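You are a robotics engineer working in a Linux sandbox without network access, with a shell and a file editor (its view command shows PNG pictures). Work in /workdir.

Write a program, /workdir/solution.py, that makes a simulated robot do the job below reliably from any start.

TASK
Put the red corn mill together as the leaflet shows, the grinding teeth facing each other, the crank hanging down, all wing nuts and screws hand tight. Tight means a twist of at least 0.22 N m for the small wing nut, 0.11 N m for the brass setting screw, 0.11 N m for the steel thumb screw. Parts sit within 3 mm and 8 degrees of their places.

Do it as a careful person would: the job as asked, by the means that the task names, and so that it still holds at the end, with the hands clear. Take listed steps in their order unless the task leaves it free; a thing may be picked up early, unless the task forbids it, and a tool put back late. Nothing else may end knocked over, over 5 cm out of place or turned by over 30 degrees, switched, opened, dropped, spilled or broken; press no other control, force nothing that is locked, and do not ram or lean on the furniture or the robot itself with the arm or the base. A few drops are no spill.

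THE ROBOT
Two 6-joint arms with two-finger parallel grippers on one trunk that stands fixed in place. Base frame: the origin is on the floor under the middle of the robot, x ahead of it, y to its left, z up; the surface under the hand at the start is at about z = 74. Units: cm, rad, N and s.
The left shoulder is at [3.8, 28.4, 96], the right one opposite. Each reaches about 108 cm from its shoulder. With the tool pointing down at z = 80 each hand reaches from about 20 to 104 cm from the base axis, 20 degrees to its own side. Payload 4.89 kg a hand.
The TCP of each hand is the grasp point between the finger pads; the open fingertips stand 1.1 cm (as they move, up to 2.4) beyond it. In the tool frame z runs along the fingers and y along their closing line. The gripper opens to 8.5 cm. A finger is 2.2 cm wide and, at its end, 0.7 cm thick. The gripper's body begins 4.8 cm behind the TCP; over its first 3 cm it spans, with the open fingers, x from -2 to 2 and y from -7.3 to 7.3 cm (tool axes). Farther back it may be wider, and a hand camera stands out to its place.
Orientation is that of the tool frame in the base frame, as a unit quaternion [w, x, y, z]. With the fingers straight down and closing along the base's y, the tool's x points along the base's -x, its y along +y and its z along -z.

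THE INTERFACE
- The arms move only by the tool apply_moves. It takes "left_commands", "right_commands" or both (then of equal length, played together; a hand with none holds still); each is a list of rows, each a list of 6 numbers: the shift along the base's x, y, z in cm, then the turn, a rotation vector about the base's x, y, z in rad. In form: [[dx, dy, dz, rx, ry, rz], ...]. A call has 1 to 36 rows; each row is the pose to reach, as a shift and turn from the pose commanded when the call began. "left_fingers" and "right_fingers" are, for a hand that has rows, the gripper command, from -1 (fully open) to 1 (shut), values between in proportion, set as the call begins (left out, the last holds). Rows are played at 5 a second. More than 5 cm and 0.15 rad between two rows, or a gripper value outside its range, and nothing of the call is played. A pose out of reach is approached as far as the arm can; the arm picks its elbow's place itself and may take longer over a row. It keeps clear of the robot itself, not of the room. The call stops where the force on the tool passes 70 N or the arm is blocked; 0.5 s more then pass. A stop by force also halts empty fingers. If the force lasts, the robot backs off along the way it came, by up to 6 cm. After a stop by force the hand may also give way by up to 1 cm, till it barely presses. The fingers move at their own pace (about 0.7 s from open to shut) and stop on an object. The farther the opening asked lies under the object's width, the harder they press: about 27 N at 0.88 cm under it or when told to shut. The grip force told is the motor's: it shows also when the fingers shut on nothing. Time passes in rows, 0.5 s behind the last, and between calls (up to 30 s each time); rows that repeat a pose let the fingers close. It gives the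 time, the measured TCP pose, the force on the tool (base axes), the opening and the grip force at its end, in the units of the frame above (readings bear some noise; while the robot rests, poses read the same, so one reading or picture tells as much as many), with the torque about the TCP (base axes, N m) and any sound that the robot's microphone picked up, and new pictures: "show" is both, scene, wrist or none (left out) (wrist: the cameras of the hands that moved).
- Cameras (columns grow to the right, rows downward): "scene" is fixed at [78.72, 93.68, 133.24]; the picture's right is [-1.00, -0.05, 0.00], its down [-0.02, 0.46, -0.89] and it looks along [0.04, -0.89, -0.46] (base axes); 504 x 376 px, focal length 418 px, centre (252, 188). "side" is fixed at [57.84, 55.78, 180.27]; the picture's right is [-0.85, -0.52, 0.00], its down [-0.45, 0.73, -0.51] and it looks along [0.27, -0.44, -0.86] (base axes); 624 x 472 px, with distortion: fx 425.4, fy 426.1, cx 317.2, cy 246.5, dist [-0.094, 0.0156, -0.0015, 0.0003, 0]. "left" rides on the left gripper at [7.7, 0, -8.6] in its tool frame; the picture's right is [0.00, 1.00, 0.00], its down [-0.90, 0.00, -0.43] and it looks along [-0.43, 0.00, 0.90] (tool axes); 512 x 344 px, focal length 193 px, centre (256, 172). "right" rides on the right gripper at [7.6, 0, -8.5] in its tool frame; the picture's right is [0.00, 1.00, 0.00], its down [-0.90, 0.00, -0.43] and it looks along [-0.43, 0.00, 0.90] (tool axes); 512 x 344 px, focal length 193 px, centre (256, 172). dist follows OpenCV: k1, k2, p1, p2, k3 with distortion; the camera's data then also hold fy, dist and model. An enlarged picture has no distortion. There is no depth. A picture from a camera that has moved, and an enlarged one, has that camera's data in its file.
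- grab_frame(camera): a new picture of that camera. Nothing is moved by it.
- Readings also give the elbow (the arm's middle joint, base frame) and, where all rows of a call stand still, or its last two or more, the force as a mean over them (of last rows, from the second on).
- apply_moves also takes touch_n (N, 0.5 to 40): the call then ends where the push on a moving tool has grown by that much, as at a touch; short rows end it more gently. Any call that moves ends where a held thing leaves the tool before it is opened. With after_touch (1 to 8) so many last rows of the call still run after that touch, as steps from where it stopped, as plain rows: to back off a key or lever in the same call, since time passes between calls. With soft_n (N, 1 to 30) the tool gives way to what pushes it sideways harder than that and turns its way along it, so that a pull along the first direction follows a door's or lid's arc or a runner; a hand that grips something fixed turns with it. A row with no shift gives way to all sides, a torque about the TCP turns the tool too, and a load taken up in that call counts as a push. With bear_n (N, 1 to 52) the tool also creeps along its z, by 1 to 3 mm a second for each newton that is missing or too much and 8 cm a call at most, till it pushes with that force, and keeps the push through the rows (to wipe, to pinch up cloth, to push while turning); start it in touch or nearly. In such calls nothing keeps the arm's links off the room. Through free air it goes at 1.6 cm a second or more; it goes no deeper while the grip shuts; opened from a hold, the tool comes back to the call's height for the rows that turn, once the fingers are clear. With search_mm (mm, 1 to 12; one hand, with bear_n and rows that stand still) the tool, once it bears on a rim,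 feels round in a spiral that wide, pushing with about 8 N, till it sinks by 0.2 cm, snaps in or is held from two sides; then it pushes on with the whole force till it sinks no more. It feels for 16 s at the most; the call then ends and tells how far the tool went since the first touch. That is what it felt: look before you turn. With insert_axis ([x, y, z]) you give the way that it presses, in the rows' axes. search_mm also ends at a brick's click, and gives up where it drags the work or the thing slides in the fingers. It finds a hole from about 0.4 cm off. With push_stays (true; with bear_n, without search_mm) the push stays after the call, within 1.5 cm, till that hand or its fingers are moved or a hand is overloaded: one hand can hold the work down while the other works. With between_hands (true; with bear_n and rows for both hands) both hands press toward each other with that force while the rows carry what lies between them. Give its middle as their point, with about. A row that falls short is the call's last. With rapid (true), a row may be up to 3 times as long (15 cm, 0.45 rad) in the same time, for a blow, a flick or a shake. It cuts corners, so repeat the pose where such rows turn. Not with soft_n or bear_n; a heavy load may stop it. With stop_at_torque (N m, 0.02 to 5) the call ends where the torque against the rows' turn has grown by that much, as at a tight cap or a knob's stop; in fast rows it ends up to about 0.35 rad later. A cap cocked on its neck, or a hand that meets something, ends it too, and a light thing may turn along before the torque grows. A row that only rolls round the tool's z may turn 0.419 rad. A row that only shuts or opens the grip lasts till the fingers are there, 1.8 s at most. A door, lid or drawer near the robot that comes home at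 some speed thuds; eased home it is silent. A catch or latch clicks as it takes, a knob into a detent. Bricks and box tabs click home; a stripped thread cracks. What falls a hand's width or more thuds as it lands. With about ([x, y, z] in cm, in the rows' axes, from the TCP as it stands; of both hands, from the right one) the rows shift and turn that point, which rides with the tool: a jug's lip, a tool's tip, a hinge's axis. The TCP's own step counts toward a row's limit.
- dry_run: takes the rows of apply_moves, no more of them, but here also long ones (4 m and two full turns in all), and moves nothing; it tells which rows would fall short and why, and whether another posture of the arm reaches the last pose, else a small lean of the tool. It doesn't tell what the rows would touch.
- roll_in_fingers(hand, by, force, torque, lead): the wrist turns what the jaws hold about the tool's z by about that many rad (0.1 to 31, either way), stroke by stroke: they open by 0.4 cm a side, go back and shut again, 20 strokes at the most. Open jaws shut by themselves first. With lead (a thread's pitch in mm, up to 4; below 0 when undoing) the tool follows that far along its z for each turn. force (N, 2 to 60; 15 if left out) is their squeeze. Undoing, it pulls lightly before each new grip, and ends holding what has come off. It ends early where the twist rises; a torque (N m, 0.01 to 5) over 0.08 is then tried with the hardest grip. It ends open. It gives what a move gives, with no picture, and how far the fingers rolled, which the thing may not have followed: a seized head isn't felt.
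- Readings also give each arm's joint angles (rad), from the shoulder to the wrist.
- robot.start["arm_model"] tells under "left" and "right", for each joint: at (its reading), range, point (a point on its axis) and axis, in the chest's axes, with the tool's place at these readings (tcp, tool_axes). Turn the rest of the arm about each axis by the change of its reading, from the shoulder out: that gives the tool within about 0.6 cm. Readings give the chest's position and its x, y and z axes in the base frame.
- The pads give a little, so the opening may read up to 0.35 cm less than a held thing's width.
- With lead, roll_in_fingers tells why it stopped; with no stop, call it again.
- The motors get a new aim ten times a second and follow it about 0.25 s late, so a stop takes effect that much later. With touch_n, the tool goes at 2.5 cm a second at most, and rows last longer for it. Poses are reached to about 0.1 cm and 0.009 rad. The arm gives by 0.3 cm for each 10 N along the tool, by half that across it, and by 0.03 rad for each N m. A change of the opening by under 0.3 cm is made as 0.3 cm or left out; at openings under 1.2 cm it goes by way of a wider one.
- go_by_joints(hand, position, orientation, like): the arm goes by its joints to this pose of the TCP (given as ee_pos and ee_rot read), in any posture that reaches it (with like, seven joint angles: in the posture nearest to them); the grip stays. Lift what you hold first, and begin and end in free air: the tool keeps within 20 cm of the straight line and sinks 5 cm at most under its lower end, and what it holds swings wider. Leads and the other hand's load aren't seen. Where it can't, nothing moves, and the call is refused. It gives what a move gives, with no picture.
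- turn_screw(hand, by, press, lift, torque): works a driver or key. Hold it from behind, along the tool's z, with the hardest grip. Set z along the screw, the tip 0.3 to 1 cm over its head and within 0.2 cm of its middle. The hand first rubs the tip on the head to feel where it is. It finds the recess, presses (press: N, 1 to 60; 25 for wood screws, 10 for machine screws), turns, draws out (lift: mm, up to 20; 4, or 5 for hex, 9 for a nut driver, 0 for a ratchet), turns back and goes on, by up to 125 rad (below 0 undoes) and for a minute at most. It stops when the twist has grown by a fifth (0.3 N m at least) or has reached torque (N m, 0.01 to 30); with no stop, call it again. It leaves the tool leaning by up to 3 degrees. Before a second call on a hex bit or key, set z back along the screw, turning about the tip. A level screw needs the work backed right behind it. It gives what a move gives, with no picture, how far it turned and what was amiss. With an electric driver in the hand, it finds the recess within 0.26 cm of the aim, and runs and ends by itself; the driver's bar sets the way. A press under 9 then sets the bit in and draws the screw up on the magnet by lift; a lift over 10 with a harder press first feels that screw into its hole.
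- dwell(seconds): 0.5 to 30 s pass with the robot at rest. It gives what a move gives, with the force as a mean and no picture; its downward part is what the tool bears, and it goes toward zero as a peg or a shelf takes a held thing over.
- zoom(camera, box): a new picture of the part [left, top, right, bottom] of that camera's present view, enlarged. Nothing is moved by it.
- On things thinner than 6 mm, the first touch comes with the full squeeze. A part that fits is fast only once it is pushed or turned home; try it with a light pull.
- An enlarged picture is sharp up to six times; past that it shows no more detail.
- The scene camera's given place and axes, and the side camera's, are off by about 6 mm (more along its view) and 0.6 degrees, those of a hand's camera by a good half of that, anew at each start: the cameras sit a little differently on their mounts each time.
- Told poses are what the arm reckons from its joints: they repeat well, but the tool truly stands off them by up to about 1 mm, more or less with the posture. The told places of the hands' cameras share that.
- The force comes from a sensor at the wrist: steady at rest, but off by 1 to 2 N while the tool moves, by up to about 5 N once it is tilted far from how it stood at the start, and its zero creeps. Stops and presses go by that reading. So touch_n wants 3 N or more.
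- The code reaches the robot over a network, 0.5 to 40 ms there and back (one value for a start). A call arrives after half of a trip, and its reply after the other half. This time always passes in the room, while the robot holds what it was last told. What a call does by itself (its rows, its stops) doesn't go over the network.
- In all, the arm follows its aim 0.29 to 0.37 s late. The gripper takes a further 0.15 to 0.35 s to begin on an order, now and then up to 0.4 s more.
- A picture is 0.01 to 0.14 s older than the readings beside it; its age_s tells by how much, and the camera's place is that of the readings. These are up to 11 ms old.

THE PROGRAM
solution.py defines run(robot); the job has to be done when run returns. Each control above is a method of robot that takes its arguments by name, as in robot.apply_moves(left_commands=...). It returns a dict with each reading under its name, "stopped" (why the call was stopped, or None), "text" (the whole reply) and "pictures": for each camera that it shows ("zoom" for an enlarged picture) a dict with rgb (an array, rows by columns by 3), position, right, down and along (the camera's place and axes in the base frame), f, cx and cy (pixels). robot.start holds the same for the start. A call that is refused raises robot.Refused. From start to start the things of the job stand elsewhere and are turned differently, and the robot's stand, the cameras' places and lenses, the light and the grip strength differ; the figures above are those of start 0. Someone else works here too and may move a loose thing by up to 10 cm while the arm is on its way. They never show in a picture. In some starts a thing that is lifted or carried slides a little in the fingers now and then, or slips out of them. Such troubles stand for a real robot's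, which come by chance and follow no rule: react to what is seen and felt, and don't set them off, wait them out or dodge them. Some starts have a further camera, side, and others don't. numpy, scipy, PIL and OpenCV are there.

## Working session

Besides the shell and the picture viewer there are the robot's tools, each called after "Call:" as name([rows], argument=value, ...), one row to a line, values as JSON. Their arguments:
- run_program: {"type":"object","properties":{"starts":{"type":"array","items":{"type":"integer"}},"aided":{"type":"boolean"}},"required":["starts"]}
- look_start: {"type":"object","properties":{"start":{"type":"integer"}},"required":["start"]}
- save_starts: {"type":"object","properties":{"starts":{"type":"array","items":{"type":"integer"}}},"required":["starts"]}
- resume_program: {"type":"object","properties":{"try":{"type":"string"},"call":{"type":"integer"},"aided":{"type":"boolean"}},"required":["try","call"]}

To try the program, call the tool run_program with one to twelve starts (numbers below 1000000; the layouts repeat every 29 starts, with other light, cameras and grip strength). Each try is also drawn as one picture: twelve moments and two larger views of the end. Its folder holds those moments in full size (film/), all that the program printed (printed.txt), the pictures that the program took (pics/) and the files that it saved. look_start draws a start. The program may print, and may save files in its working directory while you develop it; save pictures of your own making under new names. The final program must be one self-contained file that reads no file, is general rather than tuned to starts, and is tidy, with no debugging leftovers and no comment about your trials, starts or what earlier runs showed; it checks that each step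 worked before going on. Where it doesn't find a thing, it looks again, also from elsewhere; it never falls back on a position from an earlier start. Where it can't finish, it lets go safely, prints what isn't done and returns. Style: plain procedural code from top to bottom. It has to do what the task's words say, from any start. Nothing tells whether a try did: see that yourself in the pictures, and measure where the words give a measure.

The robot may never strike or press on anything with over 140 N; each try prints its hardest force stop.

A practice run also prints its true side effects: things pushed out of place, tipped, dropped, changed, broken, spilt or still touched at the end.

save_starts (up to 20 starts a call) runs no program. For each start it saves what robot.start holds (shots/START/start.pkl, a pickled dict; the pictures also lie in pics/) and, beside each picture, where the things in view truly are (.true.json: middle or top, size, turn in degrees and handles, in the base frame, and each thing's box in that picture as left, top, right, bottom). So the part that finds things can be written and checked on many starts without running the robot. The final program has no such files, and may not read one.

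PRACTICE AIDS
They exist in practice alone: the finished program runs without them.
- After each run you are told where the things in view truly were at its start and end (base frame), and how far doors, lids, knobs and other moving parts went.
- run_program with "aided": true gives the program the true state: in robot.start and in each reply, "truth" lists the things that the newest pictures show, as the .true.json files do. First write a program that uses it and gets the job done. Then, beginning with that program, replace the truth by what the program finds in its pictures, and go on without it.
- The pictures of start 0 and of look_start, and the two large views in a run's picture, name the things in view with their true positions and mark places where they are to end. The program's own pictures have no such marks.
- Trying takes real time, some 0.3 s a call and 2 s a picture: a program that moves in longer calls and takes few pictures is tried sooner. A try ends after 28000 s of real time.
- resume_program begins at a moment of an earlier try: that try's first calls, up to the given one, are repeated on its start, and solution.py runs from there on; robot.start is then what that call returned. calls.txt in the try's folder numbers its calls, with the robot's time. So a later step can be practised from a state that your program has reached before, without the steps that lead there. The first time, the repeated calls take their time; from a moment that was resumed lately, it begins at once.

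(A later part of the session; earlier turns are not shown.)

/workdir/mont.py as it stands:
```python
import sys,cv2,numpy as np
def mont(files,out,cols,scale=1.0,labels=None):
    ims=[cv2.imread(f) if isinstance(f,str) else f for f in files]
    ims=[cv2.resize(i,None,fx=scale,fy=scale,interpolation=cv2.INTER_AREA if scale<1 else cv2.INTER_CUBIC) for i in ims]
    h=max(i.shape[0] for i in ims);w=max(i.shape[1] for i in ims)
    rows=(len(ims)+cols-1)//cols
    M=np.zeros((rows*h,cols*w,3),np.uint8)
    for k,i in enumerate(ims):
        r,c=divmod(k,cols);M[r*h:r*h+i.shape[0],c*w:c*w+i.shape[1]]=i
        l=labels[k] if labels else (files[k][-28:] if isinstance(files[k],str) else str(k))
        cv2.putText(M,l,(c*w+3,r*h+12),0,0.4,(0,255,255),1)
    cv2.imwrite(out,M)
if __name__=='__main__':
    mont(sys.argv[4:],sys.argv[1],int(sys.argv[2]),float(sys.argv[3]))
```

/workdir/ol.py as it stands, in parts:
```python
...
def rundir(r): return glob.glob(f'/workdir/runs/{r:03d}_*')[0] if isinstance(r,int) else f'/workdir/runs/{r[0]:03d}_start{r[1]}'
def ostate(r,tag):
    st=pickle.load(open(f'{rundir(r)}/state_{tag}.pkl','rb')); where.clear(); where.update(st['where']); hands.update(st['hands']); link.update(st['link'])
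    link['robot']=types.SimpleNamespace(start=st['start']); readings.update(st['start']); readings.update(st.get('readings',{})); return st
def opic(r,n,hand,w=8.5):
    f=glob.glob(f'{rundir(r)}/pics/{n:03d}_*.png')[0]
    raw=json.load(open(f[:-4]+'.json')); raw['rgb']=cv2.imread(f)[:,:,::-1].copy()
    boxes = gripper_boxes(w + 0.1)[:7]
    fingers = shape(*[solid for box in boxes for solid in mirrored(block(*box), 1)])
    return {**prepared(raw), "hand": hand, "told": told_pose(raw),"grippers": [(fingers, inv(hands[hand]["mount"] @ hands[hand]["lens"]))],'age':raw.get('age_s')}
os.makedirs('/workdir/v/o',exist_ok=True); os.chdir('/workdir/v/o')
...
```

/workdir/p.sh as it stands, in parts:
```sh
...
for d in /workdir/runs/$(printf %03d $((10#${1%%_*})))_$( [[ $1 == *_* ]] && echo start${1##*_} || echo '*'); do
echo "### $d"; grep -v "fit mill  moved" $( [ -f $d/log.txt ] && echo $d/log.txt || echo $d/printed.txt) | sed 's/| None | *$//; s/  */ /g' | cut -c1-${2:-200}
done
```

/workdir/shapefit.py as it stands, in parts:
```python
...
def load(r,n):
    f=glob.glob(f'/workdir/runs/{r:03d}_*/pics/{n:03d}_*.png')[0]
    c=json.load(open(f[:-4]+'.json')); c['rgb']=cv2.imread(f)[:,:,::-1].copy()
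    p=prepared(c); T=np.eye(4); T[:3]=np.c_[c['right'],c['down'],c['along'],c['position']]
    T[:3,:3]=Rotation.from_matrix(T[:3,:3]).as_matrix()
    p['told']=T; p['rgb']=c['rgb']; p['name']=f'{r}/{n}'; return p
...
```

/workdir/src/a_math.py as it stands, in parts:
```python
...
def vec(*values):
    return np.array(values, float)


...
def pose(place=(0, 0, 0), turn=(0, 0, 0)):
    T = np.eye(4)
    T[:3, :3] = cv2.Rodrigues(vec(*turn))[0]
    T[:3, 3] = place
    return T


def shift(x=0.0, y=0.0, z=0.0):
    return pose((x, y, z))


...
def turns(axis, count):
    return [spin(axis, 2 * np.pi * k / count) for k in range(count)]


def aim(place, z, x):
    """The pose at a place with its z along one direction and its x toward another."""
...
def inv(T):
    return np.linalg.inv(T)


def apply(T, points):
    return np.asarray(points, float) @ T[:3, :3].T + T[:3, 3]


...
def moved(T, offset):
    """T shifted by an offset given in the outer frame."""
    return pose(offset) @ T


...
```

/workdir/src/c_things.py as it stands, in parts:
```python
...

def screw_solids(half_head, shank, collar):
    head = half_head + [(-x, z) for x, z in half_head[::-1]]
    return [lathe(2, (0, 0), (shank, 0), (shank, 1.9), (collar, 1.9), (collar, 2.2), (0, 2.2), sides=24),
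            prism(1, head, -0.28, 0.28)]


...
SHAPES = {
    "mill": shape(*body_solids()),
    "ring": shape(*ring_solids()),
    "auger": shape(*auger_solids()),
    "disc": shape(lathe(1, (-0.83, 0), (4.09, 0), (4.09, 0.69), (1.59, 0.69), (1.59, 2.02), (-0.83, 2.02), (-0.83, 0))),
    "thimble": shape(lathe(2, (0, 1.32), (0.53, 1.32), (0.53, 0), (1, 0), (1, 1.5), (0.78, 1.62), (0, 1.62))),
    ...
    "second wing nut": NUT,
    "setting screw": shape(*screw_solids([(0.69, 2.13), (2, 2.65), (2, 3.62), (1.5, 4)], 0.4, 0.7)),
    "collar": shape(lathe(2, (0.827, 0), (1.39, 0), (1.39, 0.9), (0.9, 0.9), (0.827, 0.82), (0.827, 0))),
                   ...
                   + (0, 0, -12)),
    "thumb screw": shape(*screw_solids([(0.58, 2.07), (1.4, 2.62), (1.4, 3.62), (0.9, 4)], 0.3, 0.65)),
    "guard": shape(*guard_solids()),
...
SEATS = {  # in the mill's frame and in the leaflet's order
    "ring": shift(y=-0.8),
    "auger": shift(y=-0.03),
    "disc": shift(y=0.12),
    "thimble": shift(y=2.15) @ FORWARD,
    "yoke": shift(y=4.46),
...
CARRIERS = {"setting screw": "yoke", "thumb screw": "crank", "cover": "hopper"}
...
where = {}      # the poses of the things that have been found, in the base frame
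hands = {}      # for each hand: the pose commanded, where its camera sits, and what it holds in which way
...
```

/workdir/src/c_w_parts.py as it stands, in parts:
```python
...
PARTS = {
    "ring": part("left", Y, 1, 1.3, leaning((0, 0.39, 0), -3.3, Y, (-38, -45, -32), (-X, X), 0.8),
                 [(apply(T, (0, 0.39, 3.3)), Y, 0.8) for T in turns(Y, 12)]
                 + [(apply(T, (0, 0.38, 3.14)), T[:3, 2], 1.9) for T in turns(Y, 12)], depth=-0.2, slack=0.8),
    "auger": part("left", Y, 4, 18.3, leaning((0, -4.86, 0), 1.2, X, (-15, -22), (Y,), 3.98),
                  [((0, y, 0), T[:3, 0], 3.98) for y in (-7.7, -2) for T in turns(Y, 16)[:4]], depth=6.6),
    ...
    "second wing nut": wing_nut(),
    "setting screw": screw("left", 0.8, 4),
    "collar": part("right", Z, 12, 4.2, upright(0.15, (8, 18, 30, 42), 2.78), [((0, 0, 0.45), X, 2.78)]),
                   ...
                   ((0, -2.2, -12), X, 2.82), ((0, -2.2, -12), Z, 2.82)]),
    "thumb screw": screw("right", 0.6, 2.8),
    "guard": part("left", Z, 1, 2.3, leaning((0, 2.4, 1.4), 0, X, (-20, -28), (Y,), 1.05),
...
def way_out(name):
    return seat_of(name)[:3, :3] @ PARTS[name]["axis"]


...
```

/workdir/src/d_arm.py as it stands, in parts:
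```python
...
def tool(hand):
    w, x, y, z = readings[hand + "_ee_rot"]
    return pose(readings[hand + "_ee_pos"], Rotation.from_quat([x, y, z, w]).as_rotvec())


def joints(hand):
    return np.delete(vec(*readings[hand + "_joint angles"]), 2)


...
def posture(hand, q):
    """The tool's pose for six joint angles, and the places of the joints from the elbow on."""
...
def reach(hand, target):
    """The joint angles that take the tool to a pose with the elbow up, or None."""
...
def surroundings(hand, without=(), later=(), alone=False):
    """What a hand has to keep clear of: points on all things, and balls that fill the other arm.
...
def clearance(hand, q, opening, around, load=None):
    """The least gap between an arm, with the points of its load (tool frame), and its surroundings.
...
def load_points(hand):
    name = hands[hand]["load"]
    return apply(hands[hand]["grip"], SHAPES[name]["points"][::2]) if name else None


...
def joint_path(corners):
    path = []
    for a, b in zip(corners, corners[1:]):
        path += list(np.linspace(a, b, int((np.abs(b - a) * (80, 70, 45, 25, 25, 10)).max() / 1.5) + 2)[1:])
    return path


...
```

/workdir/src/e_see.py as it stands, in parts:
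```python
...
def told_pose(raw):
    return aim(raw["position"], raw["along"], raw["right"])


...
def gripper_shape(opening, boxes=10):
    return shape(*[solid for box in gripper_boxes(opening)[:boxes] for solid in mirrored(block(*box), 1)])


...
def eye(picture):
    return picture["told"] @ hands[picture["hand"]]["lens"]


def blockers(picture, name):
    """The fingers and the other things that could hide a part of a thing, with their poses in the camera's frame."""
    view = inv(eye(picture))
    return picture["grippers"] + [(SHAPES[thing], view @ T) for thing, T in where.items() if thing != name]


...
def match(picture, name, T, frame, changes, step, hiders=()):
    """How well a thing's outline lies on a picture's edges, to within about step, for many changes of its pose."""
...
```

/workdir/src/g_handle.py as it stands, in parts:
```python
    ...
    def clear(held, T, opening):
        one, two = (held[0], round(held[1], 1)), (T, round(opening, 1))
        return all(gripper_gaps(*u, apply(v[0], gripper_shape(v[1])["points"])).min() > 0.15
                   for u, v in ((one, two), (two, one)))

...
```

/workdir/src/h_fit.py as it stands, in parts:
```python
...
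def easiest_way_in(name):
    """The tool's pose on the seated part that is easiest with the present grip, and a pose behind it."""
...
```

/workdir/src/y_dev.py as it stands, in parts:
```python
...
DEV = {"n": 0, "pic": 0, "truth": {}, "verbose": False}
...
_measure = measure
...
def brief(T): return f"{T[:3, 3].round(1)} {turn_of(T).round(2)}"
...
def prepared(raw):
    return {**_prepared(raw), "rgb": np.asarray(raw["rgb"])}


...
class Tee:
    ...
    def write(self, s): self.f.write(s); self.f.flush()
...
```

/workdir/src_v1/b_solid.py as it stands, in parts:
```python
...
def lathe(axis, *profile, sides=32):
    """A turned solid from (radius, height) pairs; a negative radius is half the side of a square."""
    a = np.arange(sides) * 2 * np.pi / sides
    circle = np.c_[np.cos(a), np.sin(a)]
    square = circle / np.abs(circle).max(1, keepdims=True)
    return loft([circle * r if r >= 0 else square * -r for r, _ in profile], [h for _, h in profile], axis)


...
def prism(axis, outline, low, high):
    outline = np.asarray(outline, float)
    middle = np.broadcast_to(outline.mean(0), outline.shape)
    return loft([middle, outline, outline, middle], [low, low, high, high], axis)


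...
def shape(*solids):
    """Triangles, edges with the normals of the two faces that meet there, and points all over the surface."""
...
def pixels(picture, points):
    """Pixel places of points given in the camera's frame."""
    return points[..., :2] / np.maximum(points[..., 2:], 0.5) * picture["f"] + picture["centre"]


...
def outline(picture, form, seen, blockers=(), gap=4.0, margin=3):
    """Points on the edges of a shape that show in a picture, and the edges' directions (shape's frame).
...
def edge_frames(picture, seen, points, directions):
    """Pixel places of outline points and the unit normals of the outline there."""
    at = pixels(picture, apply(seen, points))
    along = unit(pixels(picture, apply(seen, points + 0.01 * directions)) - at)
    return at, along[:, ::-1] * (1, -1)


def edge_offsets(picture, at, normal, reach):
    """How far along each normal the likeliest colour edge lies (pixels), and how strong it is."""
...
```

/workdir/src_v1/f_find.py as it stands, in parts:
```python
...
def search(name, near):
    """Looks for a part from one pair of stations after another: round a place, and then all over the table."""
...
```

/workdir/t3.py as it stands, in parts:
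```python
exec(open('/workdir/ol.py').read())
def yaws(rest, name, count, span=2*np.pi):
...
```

```bash
cd /workdir/runs/027_start11; python3 - <<'E'
import cv2, numpy as np, sys
sys.path.insert(0,'/workdir')
from mont import mont
ims=[]
for n in (94,87,98,123,120,127):
    im=cv2.imread(f'fit{n:03d}.png')
    m=(im==(0,255,0)).all(2)
    ys,xs=np.nonzero(m)
    print(n, im.shape)
    ims.append(cv2.resize(im[:, 84:428] if n not in (94,) else im[20:220,170:370], (600,600), interpolation=cv2.INTER_CUBIC))
mont(ims,'/workdir/v/a.png',3,1,[str(i) for i in range(6)])
E
```

```text
94 (344, 512, 3)
87 (344, 512, 3)
98 (344, 512, 3)
123 (344, 512, 3)
120 (344, 512, 3)
127 (344, 512, 3)
```

View /workdir/v/a.png

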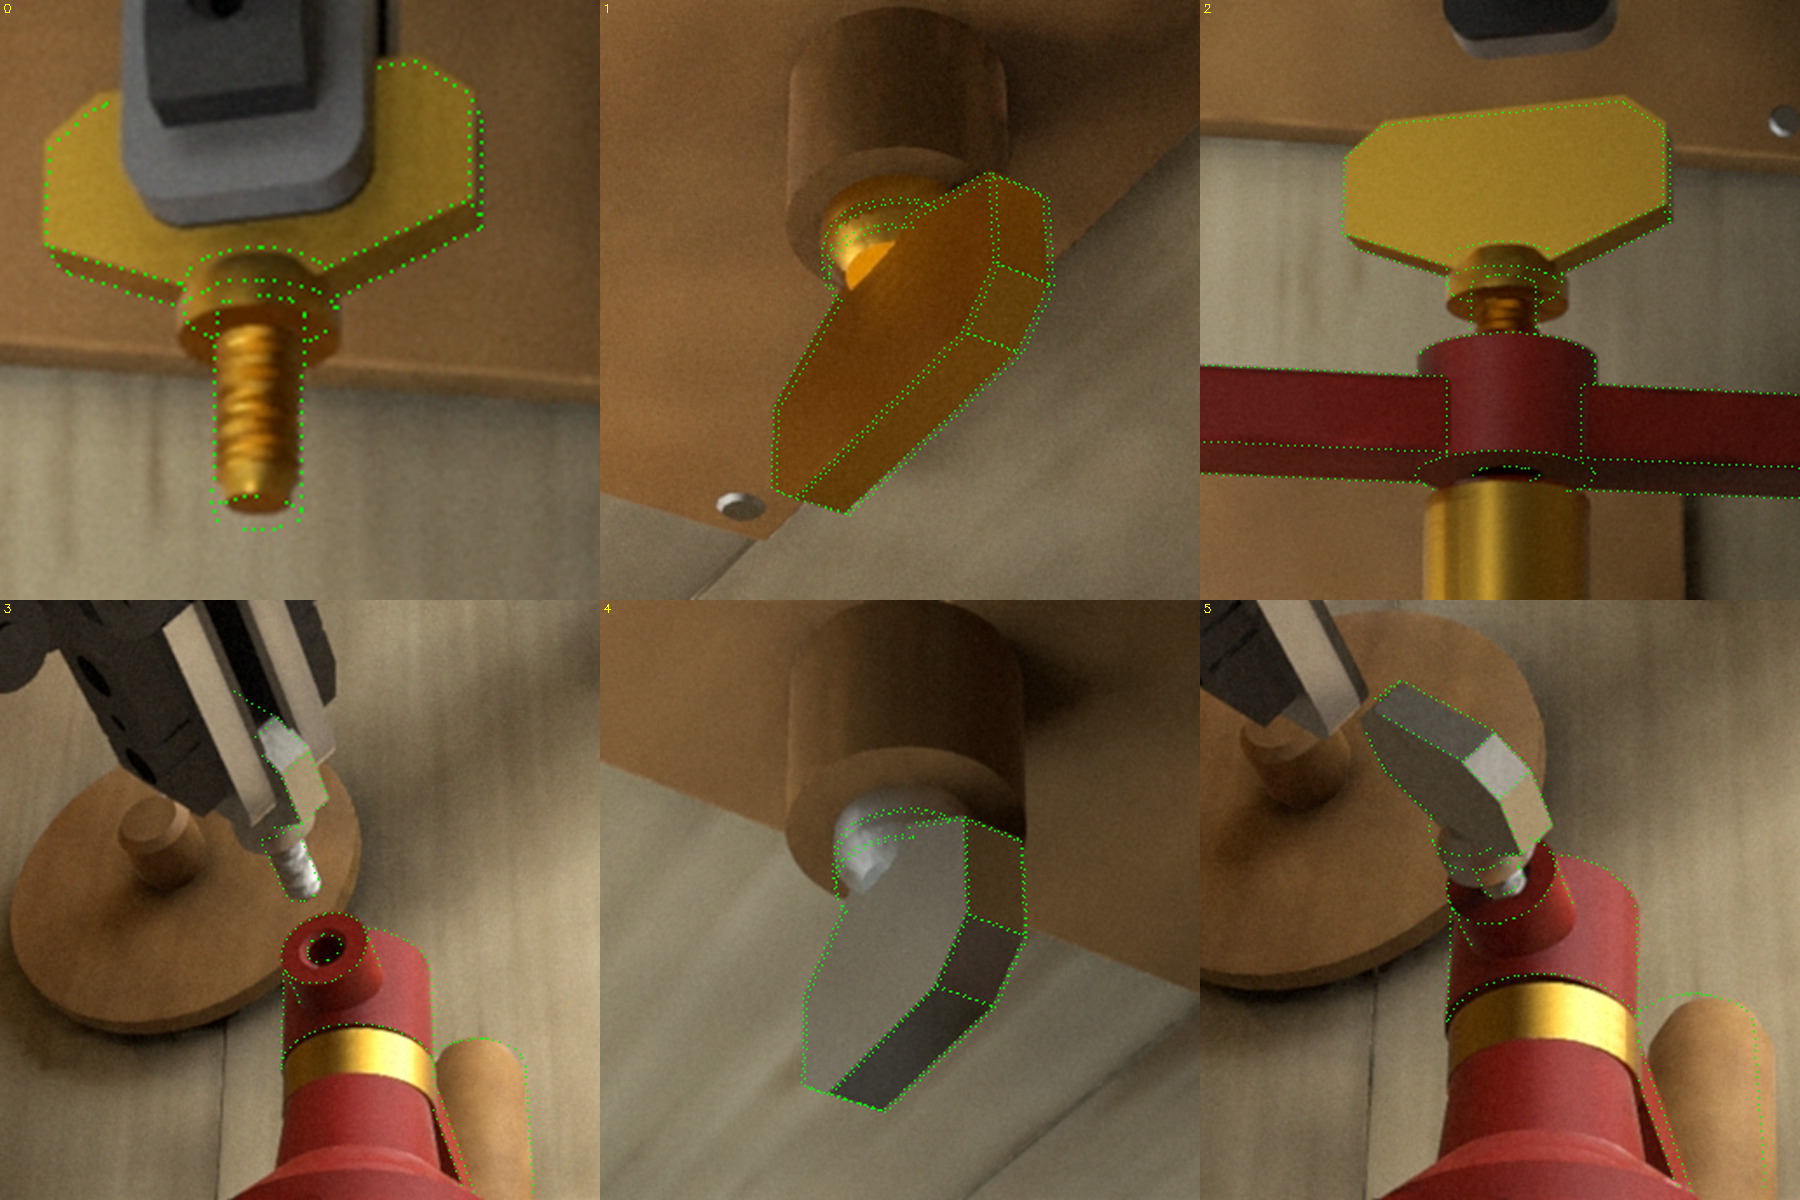

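```bash
cd /workdir; cat > f9.py <<'E'
exec(open('/workdir/ol.py').read())
import re
from scipy.optimize import minimize
DEV["quiet"]=True
def zooms(d):
    calls=[int(l.split()[0]) for l in open(d+'/calls.txt') if l.split()[-1] in('zoom',)]
    files=sorted(glob.glob(d+'/pics/*_zoom.png'))
    assert len(calls)==len(files),(len(calls),len(files))
    return dict(zip(calls,files))
def pic_of(f,hand):
    raw=json.load(open(f[:-4]+'.json')); raw['rgb']=cv2.imread(f)[:,:,::-1].copy()
    return {**prepared(raw),"hand":hand,"told":told_pose(raw),"grippers":[]}
def nums(s): return vec(*map(float,s.split()))
def model(head,p):
    sh,tip,ch,z1,r1,z2,r2=p
    hd=head+[(-x,z) for x,z in head[::-1]]
    return shape(lathe(2,(0,tip),(sh-ch,tip),(sh,tip+0.2),(sh,z1),(r1,z1),(r2,z2),(0,z2),sides=24),prism(1,hd,-0.28,0.28))
for name,tag,head,p0,hand in (("setting screw","setting",[(0.69, 2.13), (2, 2.65), (2, 3.62), (1.5, 4)],[.4,0.03,.09,1.7,.75,2.2,.6],"right"),("thumb screw","thumb",[(0.58, 2.07), (1.4, 2.62), (1.4, 3.62), (0.9, 4)],[.3,0.03,.08,1.7,.7,2.2,.55],"left")):
    data=[]
    for r in ((25,6),(27,3),(27,9),(27,11)):
        d=rundir(r); ostate(r,tag); zs=zooms(d)
        for l in open(d+'/log.txt'):
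            m=re.match(r"  #(\d+) fit "+name+r" off seat \[(.*?)\] \[(.*?)\]",l)
            if m and np.linalg.norm(nums(m[2]))>0.5:
                T=pose(turn=nums(m[3]))@SEATS[name]; T[:3,3]=SEATS[name][:3,3]+nums(m[2]); T=where["mill"]@T
                p=pic_of(zs[int(m[1])-1],hand)
                g=inv(inv(T)) @ PARTS[name]["grips"][0][0]
                if np.linalg.norm(nums(m[2]))>1.5: p["grippers"]=[(gripper_shape(0.6),inv(eye(p))@g)]
                data.append([p,T,dict(where)])
    p=vec(*p0)
    def refit(p):
        SHAPES[name]=model(head,p); out=[]
        for e in data:
            where.clear(); where.update(e[2]); e[1],f,_=_measure(name,e[1],[e[0]],[0.08]*3+[0.015]*3); out.append(f[0])
        return np.round(out,2)
    def cost(p):
        F=model(head,p); tot=0
        for pc,T,w in data:
            seen=inv(eye(pc))@T
            pts,dr=outline(pc,F,seen,pc["grippers"]+[(SHAPES[CARRIERS[name]],inv(eye(pc))@w[CARRIERS[name]])],gap=1.5)
            k=pts[:,2]<2.4
            at,n=edge_frames(pc,seen,pts[k],dr[k]); off,st=edge_offsets(pc,at,n,3)
            tot+=np.sum(st/(st+5)*np.exp(-(off/1.0)**2)-0.25)
        return -tot
    for it in range(2):
        print(name,refit(p))
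        for rep in range(2):
            for j in range(7):
                c=[p+np.eye(7)[j]*s for s in np.linspace(-1,1,9)*(0.12 if rep==it==0 else 0.04)]
                p=min(c,key=cost)
        print(p,cost(p))
    print(refit(p))
    ims=[]
    for pc,T,w in data[:12:2]:
        seen=inv(eye(pc))@T; pts=outline(pc,SHAPES[name],seen,pc["grippers"],gap=2)[0]
        c=pixels(pc,apply(seen,(0,0,1.6))).astype(int); x0,y0=np.maximum(c-70,0)
        im=cv2.resize(pc["rgb"][y0:y0+140,x0:x0+140,::-1],None,fx=3,fy=3,interpolation=cv2.INTER_CUBIC)
        for u in (pixels(pc,apply(seen,pts))+0.5-(x0,y0))*3:
            if 0<=u[0]<im.shape[1] and 0<=u[1]<im.shape[0]: im[int(u[1]),int(u[0])]=(0,255,0)
        ims.append(im)
    globals().setdefault("ALL",[]).extend(ims[:4])
mont(ALL,'/workdir/v/a.png',4,1,[str(i) for i in range(len(ALL))])
E
time python3 f9.py
```

```text
setting screw [0.6  0.53 0.66 0.27 0.43 0.49 0.59 0.66 0.67 0.76 0.63 0.57 0.59 0.58 0.56]
[0.36 0.11 0.11 1.67 0.75 2.23 0.56] -562.0631247955505
setting screw [0.76 0.69 0.73 0.54 0.8  0.77 0.82 0.79 0.76 0.91 0.82 0.79 0.78 0.77 0.69]
[0.37 0.17 0.08 1.67 0.74 2.23 0.56] -1245.9004942026436
[0.81 0.75 0.73 0.84 0.86 0.81 0.86 0.84 0.84 0.89 0.8  0.73 0.79 0.74 0.69]
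thumb screw [0.26 0.33 0.25 0.29 0.27 0.3  0.32 0.37 0.3  0.63 0.85 0.85]
[ 0.3  -0.03  0.14  1.67  0.7   2.33  0.48] 93.38449733120515
thumb screw [0.28 0.25 0.21 0.32 0.32 0.33 0.32 0.44 0.35 0.69 0.85 0.87]
[ 0.3  -0.03  0.14  1.67  0.7   2.41  0.5 ] 61.75064063666967
[0.3  0.3  0.25 0.3  0.36 0.32 0.31 0.42 0.37 0.74 0.86 0.88]
real	0m39.458s
user	1m16.208s
sys	0m0.235s
```

View /workdir/v/a.png

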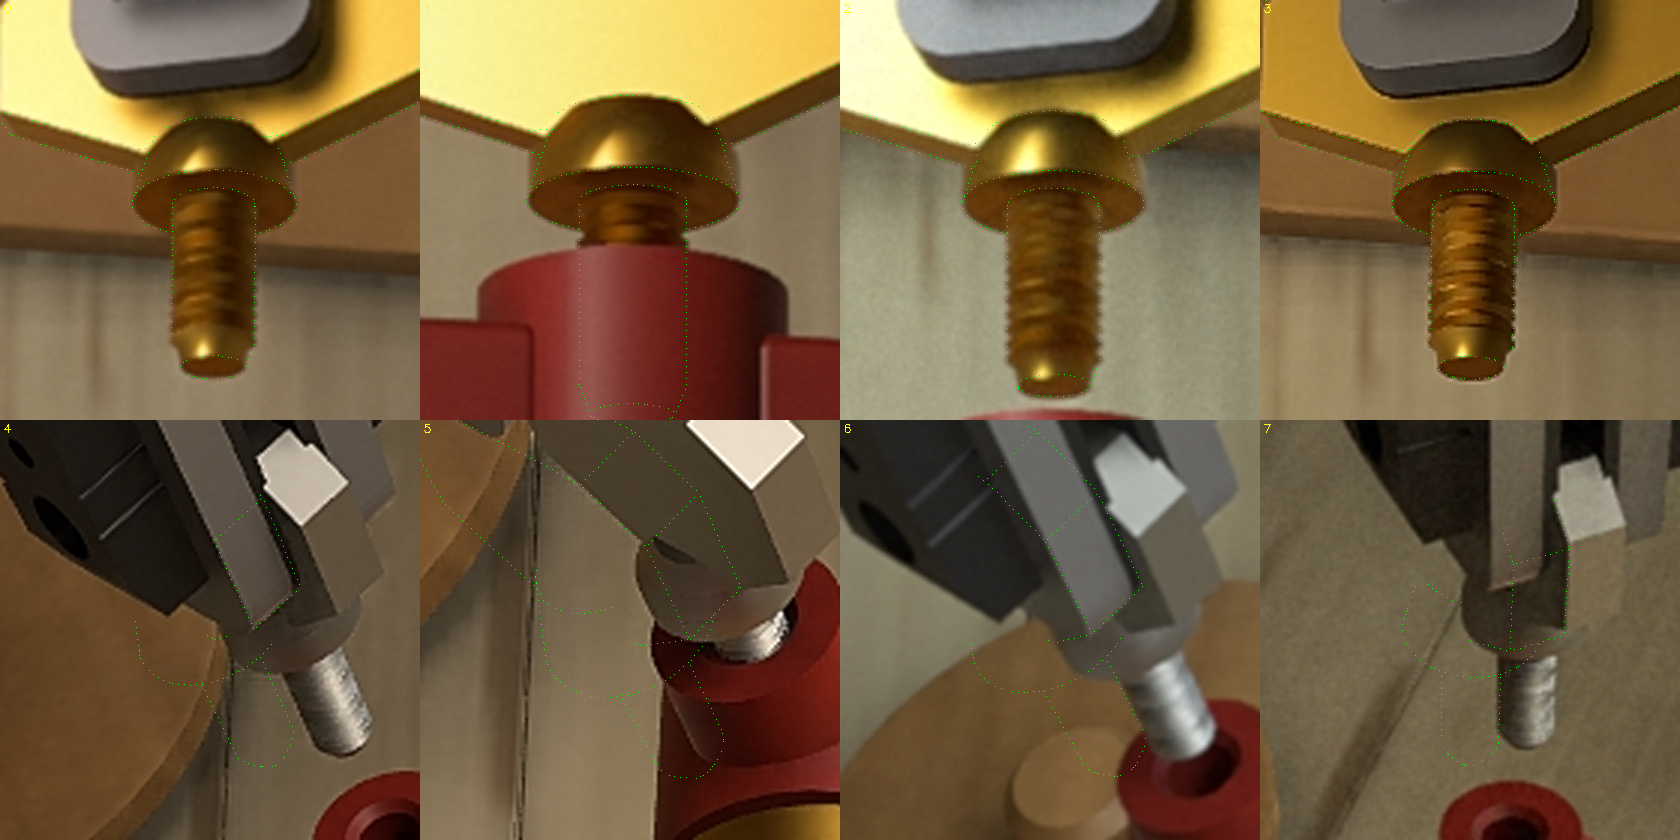

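```bash
cd /workdir; python3 - <<'E'
s=open('f9.py').read()
s=s.replace("data.append([p,T,dict(where)])","p['told']=eye(p); data.append([p,T,dict(where)])\n    for h in hands: hands[h]['lens']=shift()")
s=s.replace("[.4,0.03,.09,1.7,.75,2.2,.6]","[.38,0.15,.09,1.67,.75,2.23,.56]").replace("[.3,0.03,.08,1.7,.7,2.2,.55]","[.29,0.12,.08,1.67,.7,2.2,.52]")
open('f9.py','w').write(s)
E
time python3 f9.py
```

```text
setting screw [0.86 0.79 0.7  0.79 0.81 0.68 0.88 0.87 0.86 0.73 0.78 0.74 0.76 0.76 0.66]
[0.37 0.12 0.09 1.66 0.75 2.23 0.57] -1468.6720263785087
setting screw [0.84 0.84 0.68 0.8  0.81 0.69 0.91 0.87 0.85 0.76 0.78 0.81 0.86 0.78 0.69]
[0.37 0.12 0.09 1.66 0.75 2.23 0.57] -1503.610367096997
[0.84 0.84 0.7  0.82 0.82 0.69 0.89 0.87 0.84 0.76 0.83 0.79 0.86 0.81 0.7 ]
thumb screw [0.7  0.76 0.77 0.65 0.77 0.89 0.69 0.75 0.8  0.67 0.8  0.87]
[0.31 0.01 0.08 1.66 0.69 2.22 0.4 ] -302.4074437922231
thumb screw [0.78 0.85 0.81 0.79 0.81 0.92 0.79 0.84 0.83 0.8  0.86 0.91]
[ 0.31 -0.03  0.16  1.64  0.68  2.21  0.39] -383.09119126228234
[0.83 0.89 0.82 0.79 0.83 0.94 0.82 0.88 0.79 0.74 0.88 0.91]
real	0m39.034s
user	1m16.003s
sys	0m0.167s
```

View /workdir/v/a.png

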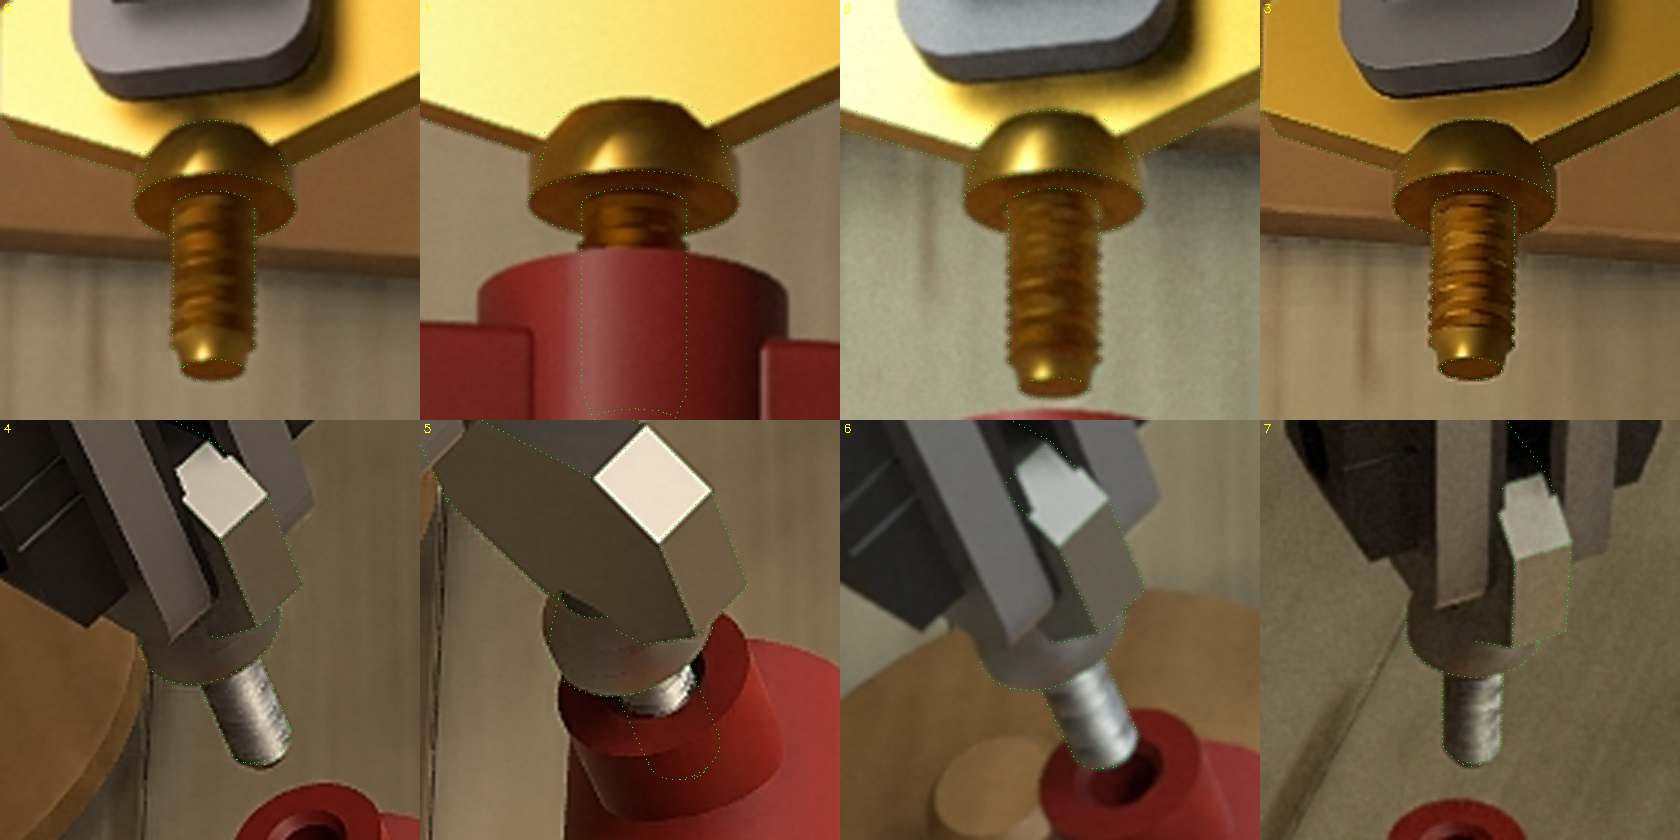

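```bash
cd /workdir; python3 - <<'E'
s=open('src/c_things.py').read()
s=s.replace('''def screw_solids(half_head, shank, collar):
    head = half_head + [(-x, z) for x, z in half_head[::-1]]
    return [lathe(2, (0, 0), (shank, 0), (shank, 1.9), (collar, 1.9), (collar, 2.2), (0, 2.2), sides=24),
            prism(1, head, -0.28, 0.28)]''','''def screw_solids(half_head, shank, boss):
    head = half_head + [(-x, z) for x, z in half_head[::-1]]
    return [lathe(2, (0, 0.08), (shank - 0.09, 0.08), (shank, 0.3), (shank, 1.65), (boss, 1.65), (boss - 0.04, 1.93),
                  (boss - 0.2, 2.22), (0, 2.22), sides=24),
            prism(1, head, -0.28, 0.28)]''')
s=s.replace("(1.5, 4)], 0.4, 0.7)","(1.5, 4)], 0.38, 0.75)").replace("(0.9, 4)], 0.3, 0.65)","(0.9, 4)], 0.3, 0.69)")
open('src/c_things.py','w').write(s)
E
cat > t7.py <<'E'
exec(open('/workdir/ol.py').read())
ostate((27,10),'trouble177')
name='ring';hand='left'
poses=easiest_way_in(name); out=way_out(name)
target=moved(poses[0], out*(PARTS[name]['standoff']+1))
first,last=joints(hand),reach(hand,target)
around,load=surroundings(hand),load_points(hand)
print(first,last,clearance(hand,first,0.8,around,load),clearance(hand,last,0.8,around,load))
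print(brief(tool(hand)),brief(target))
for q in joint_path([first,last]): print(round(clearance(hand,q,0.8,around,load),1),round(clearance(hand,q,0.8,around),1),posture(hand,q)[0][:3,3].round(1))
def detours(T):
    offsets = [(0, 0, 4), (-3, 0, 9), (-8, 0, 16), (-20, 0, 24), -6 * T[:3, 2], 4 * Z - 12 * T[:3, 2]]
    found = [reach(hand, moved(T, offset)) for offset in offsets]
    return [[]] + [[q] for q in found if q is not None]
for a in detours(tool(hand))[::2]:
  for b in detours(target):
    g=[clearance(hand,q,0.8,around,load) for q in joint_path([first,*a,*b,last])]
    print(len(g),np.round(g[-14:],1))
E
python3 t7.py | tail -45
```

```text
2.3 2.3 [72.2  2.3 88. ]
1.9 2.1 [72.8  2.3 87.7]
1.6 1.7 [73.4  2.3 87.4]
1.4 1.4 [74.   2.2 87.2]
1.1 1.1 [74.7  2.2 87.2]
1.0 1.0 [75.4  2.2 87.2]
0.9 0.9 [76.1  2.2 87.4]
0.4 0.4 [76.8  2.2 87.7]
-0.1 -0.1 [77.5  2.2 88.1]
-0.5 -0.5 [78.2  2.2 88.6]
-0.6 -0.6 [78.8  2.2 89.2]
-0.6 -0.6 [79.4  2.2 89.9]
-0.7 -0.7 [79.9  2.2 90.7]
-0.6 -0.6 [80.4  2.2 91.5]
-0.0 -0.0 [80.8  2.2 92.5]
0.3 0.8 [81.2  2.2 93.5]
0.6 1.3 [81.4  2.2 94.6]
26 [ 1.4  1.1  1.   0.9  0.4 -0.1 -0.5 -0.6 -0.6 -0.7 -0.6 -0.   0.3  0.6]
29 [ 0.5  0.4 -0.3 -0.5 -0.6 -0.3 -0.1 -0.1 -0.1  0.9  1.3  1.2  0.7  0.6]
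34 [-0.2 -0.1 -0.   0.8  1.7  3.   2.1  1.4  1.2  1.2  0.8  0.5  0.5  0.6]
41 [4.  4.  4.  4.  3.4 2.9 2.  1.2 1.  1.  0.6 0.3 0.5 0.6]
57 [ 4.   4.   4.   3.5  2.8  2.2  1.4  0.7  0.6  0.3  0.3 -0.   0.4  0.6]
32 [-0.1 -0.1 -0.  -0.  -0.1  0.  -0.1 -0.1 -0.  -0.  -0.   0.   0.1  0.6]
40 [4.  4.  4.  3.8 3.2 2.4 1.6 1.1 0.6 0.2 0.2 0.1 0.3 0.6]
35 [ 3.1  2.   1.1  0.4  0.1 -0.1 -0.2 -0.6 -0.7 -0.7 -0.4 -0.1  0.2  0.6]
38 [ 0.1 -0.  -0.1 -0.1 -0.1 -0.1 -0.1 -0.1 -0.   1.   1.3  1.2  0.7  0.6]
43 [-0.1 -0.1  0.5  1.4  2.1  3.   2.1  1.4  1.2  1.2  0.8  0.5  0.5  0.6]
50 [4.  4.  4.  4.  3.4 2.9 2.  1.2 1.  1.  0.6 0.3 0.5 0.6]
66 [ 4.   4.   4.   3.5  2.8  2.2  1.4  0.7  0.6  0.3  0.3 -0.   0.4  0.6]
41 [-0.1 -0.1 -0.1  0.1 -0.1 -0.1 -0.  -0.1 -0.  -0.  -0.   0.   0.1  0.6]
50 [4.  4.  4.  3.8 3.2 2.4 1.6 1.1 0.6 0.2 0.2 0.1 0.3 0.6]
69 [ 2.6  1.3  0.2 -0.1 -0.  -0.  -0.1  0.  -0.1 -0.1 -0.1 -0.   0.   0.6]
69 [ 1.5  0.6 -0.  -0.1 -0.1 -0.  -0.2 -0.1  0.6  1.2  1.3  1.2  0.7  0.6]
69 [2.9 2.8 2.9 3.  3.  3.  2.1 1.4 1.2 1.2 0.8 0.5 0.5 0.6]
73 [4.  4.  4.  4.  3.4 2.9 2.  1.2 1.  1.  0.6 0.3 0.5 0.6]
89 [ 4.   4.   4.   3.5  2.8  2.2  1.4  0.7  0.6  0.3  0.3 -0.   0.4  0.6]
69 [ 1.5  0.6  0.  -0.   0.  -0.  -0.  -0.1 -0.  -0.  -0.   0.   0.1  0.6]
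73 [4.  4.  4.  3.8 3.2 2.4 1.6 1.1 0.6 0.2 0.2 0.1 0.3 0.6]
42 [ 2.8  2.5  1.8  1.1  0.6  0.2 -0.4 -0.7 -0.6 -0.7 -0.2  0.3  0.4  0.6]
45 [-0.1 -0.  -0.2 -0.1 -0.1  0.1 -0.1  0.   0.2  1.   1.3  1.2  0.7  0.6]
51 [-0.1 -0.   0.4  1.7  2.4  3.   2.1  1.4  1.2  1.2  0.8  0.5  0.5  0.6]
60 [4.  4.  4.  4.  3.4 2.9 2.  1.2 1.  1.  0.6 0.3 0.5 0.6]
78 [ 4.   4.   4.   3.5  2.8  2.2  1.4  0.7  0.6  0.3  0.3 -0.   0.4  0.6]
50 [-0.2 -0.   0.6  1.2  0.4 -0.1 -0.  -0.1 -0.  -0.  -0.   0.   0.1  0.6]
59 [4.  4.  4.  3.8 3.2 2.4 1.6 1.1 0.6 0.2 0.2 0.1 0.3 0.6]
```

```bash
cd /workdir; cat >> ol.py <<'E'

import re
def zooms(d):
    calls=[int(l.split()[0]) for l in open(d+'/calls.txt') if l.split()[-1] in('zoom',)]
    files=sorted(glob.glob(d+'/pics/*_zoom.png'))
    return dict(zip(calls[-len(files):],files))
def pic_of(f,hand,w=8.5):
    raw=json.load(open(f[:-4]+'.json')); raw['rgb']=cv2.imread(f)[:,:,::-1].copy()
    return {**prepared(raw),"hand":hand,"told":told_pose(raw),"grippers":[(gripper_shape(round(w+.1,1),7), inv(hands[hand]["mount"] @ hands[hand]["lens"]))]}
def nums(s): return vec(*map(float,s.split()))
E
cat > t8.py <<'E'
exec(open('/workdir/ol.py').read())
DEV["quiet"]=True
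def evidence(picture, name, T):
    seen = inv(eye(picture)) @ T
    points, directions = outline(picture, SHAPES[name], seen, blockers(picture, name), gap=1.5)
    if len(points)==0: return 0
    offset, strength = edge_offsets(picture, *edge_frames(picture, seen, points, directions), 3)
    return np.sum(strength / (strength + 3) * np.exp(-(offset / 1.5) ** 2) - 0.35)
for r in ((25,6),(27,3),(27,9),(27,10),(27,11)):
    d=rundir(r); ostate(r,'ring'); zs=zooms(d)
    n=int(re.search(r"#(\d+) closest ring",open(d+'/log.txt').read())[1])
    ks=[k for k in zs if k<=n][-2:]+[k for k in zs if k>n][:1]
    T=aim(where['ring'][:3,3],Z,X)
    where.pop('ring')
    for k in ks:
        p=pic_of(zs[k],'left'); t=time.time()
        U=_measure('ring',T,[p],[0.05]*3+[0.01]*3)[0]
        e=np.array([evidence(p,'ring',U@turn) for turn in turns(Y,72)]); e-=np.median(e)
        print(r,k,e.argmax()*5,e.max().round(1),'at0',e[0].round(1),'other',e[4:-3].max().round(1),'sd',e[4:-3].std().round(1),np.round(e[[-3,-2,-1,0,1,2,3]]),round(time.time()-t,1))
E
python3 t8.py
```

```text
(25, 6) 49 0 36.7 at0 36.7 other 18.9 sd 7.1 [ 2. 12. 11. 37.  8. 12. -0.] 1.8
(25, 6) 51 210 2.4 at0 0.3 other 2.4 sd 1.2 [ 2. -1.  1.  0.  0.  1.  0.] 1.0
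(25, 6) 54 0 22.8 at0 22.8 other 10.9 sd 6.3 [ 1.  6.  8. 23.  6.  8. -2.] 1.3
(27, 3) 49 0 30.0 at0 30.0 other 11.3 sd 4.8 [ 1. 10.  5. 30.  9.  8.  3.] 1.1
(27, 3) 51 100 2.4 at0 -1.8 other 2.4 sd 1.1 [ 1. -1.  0. -2.  2. -2.  0.] 0.8
(27, 3) 54 0 33.8 at0 33.8 other 10.7 sd 11.4 [ 7. 17. 24. 34. 27. 18.  4.] 1.1
(27, 9) 50 195 14.4 at0 13.0 other 14.4 sd 5.2 [-2. -0.  3. 13.  1.  4.  2.] 1.1
(27, 9) 52 210 1.6 at0 -2.5 other 1.6 sd 1.0 [ 1. -1.  0. -3. -1. -1. -0.] 0.8
(27, 9) 55 0 18.5 at0 18.5 other 9.3 sd 5.7 [ 2.  2.  5. 19.  7.  6. -1.] 1.1
(27, 10) 49 0 17.9 at0 17.9 other 16.7 sd 6.1 [ 1.  2.  0. 18. -1.  2.  1.] 1.1
(27, 10) 51 260 1.6 at0 -0.7 other 1.6 sd 0.9 [ 0. -1.  0. -1.  0. -2.  0.] 0.8
(27, 10) 54 0 43.8 at0 43.8 other 9.7 sd 8.1 [ 9. 13. 23. 44. 23. 14. -1.] 1.4
(27, 11) 50 0 22.3 at0 22.3 other 14.1 sd 5.8 [ 3.  3.  8. 22.  6.  7.  4.] 1.1
(27, 11) 52 115 1.6 at0 0.0 other 1.6 sd 0.7 [-1.  1. -1.  0. -0.  0. -0.] 0.9Traceback (most recent call last):
  File "/workdir/t8.py", line 18, in <module>
    e=np.array([evidence(p,'ring',U@turn) for turn in turns(Y,72)]); e-=np.median(e)
                                                                     ^^^^^^^^^^^^^^^
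numpy._core._exceptions._UFuncOutputCastingError: Cannot cast ufunc 'subtract' output from dtype('float64') to dtype('int64') with casting rule 'same_kind'
```

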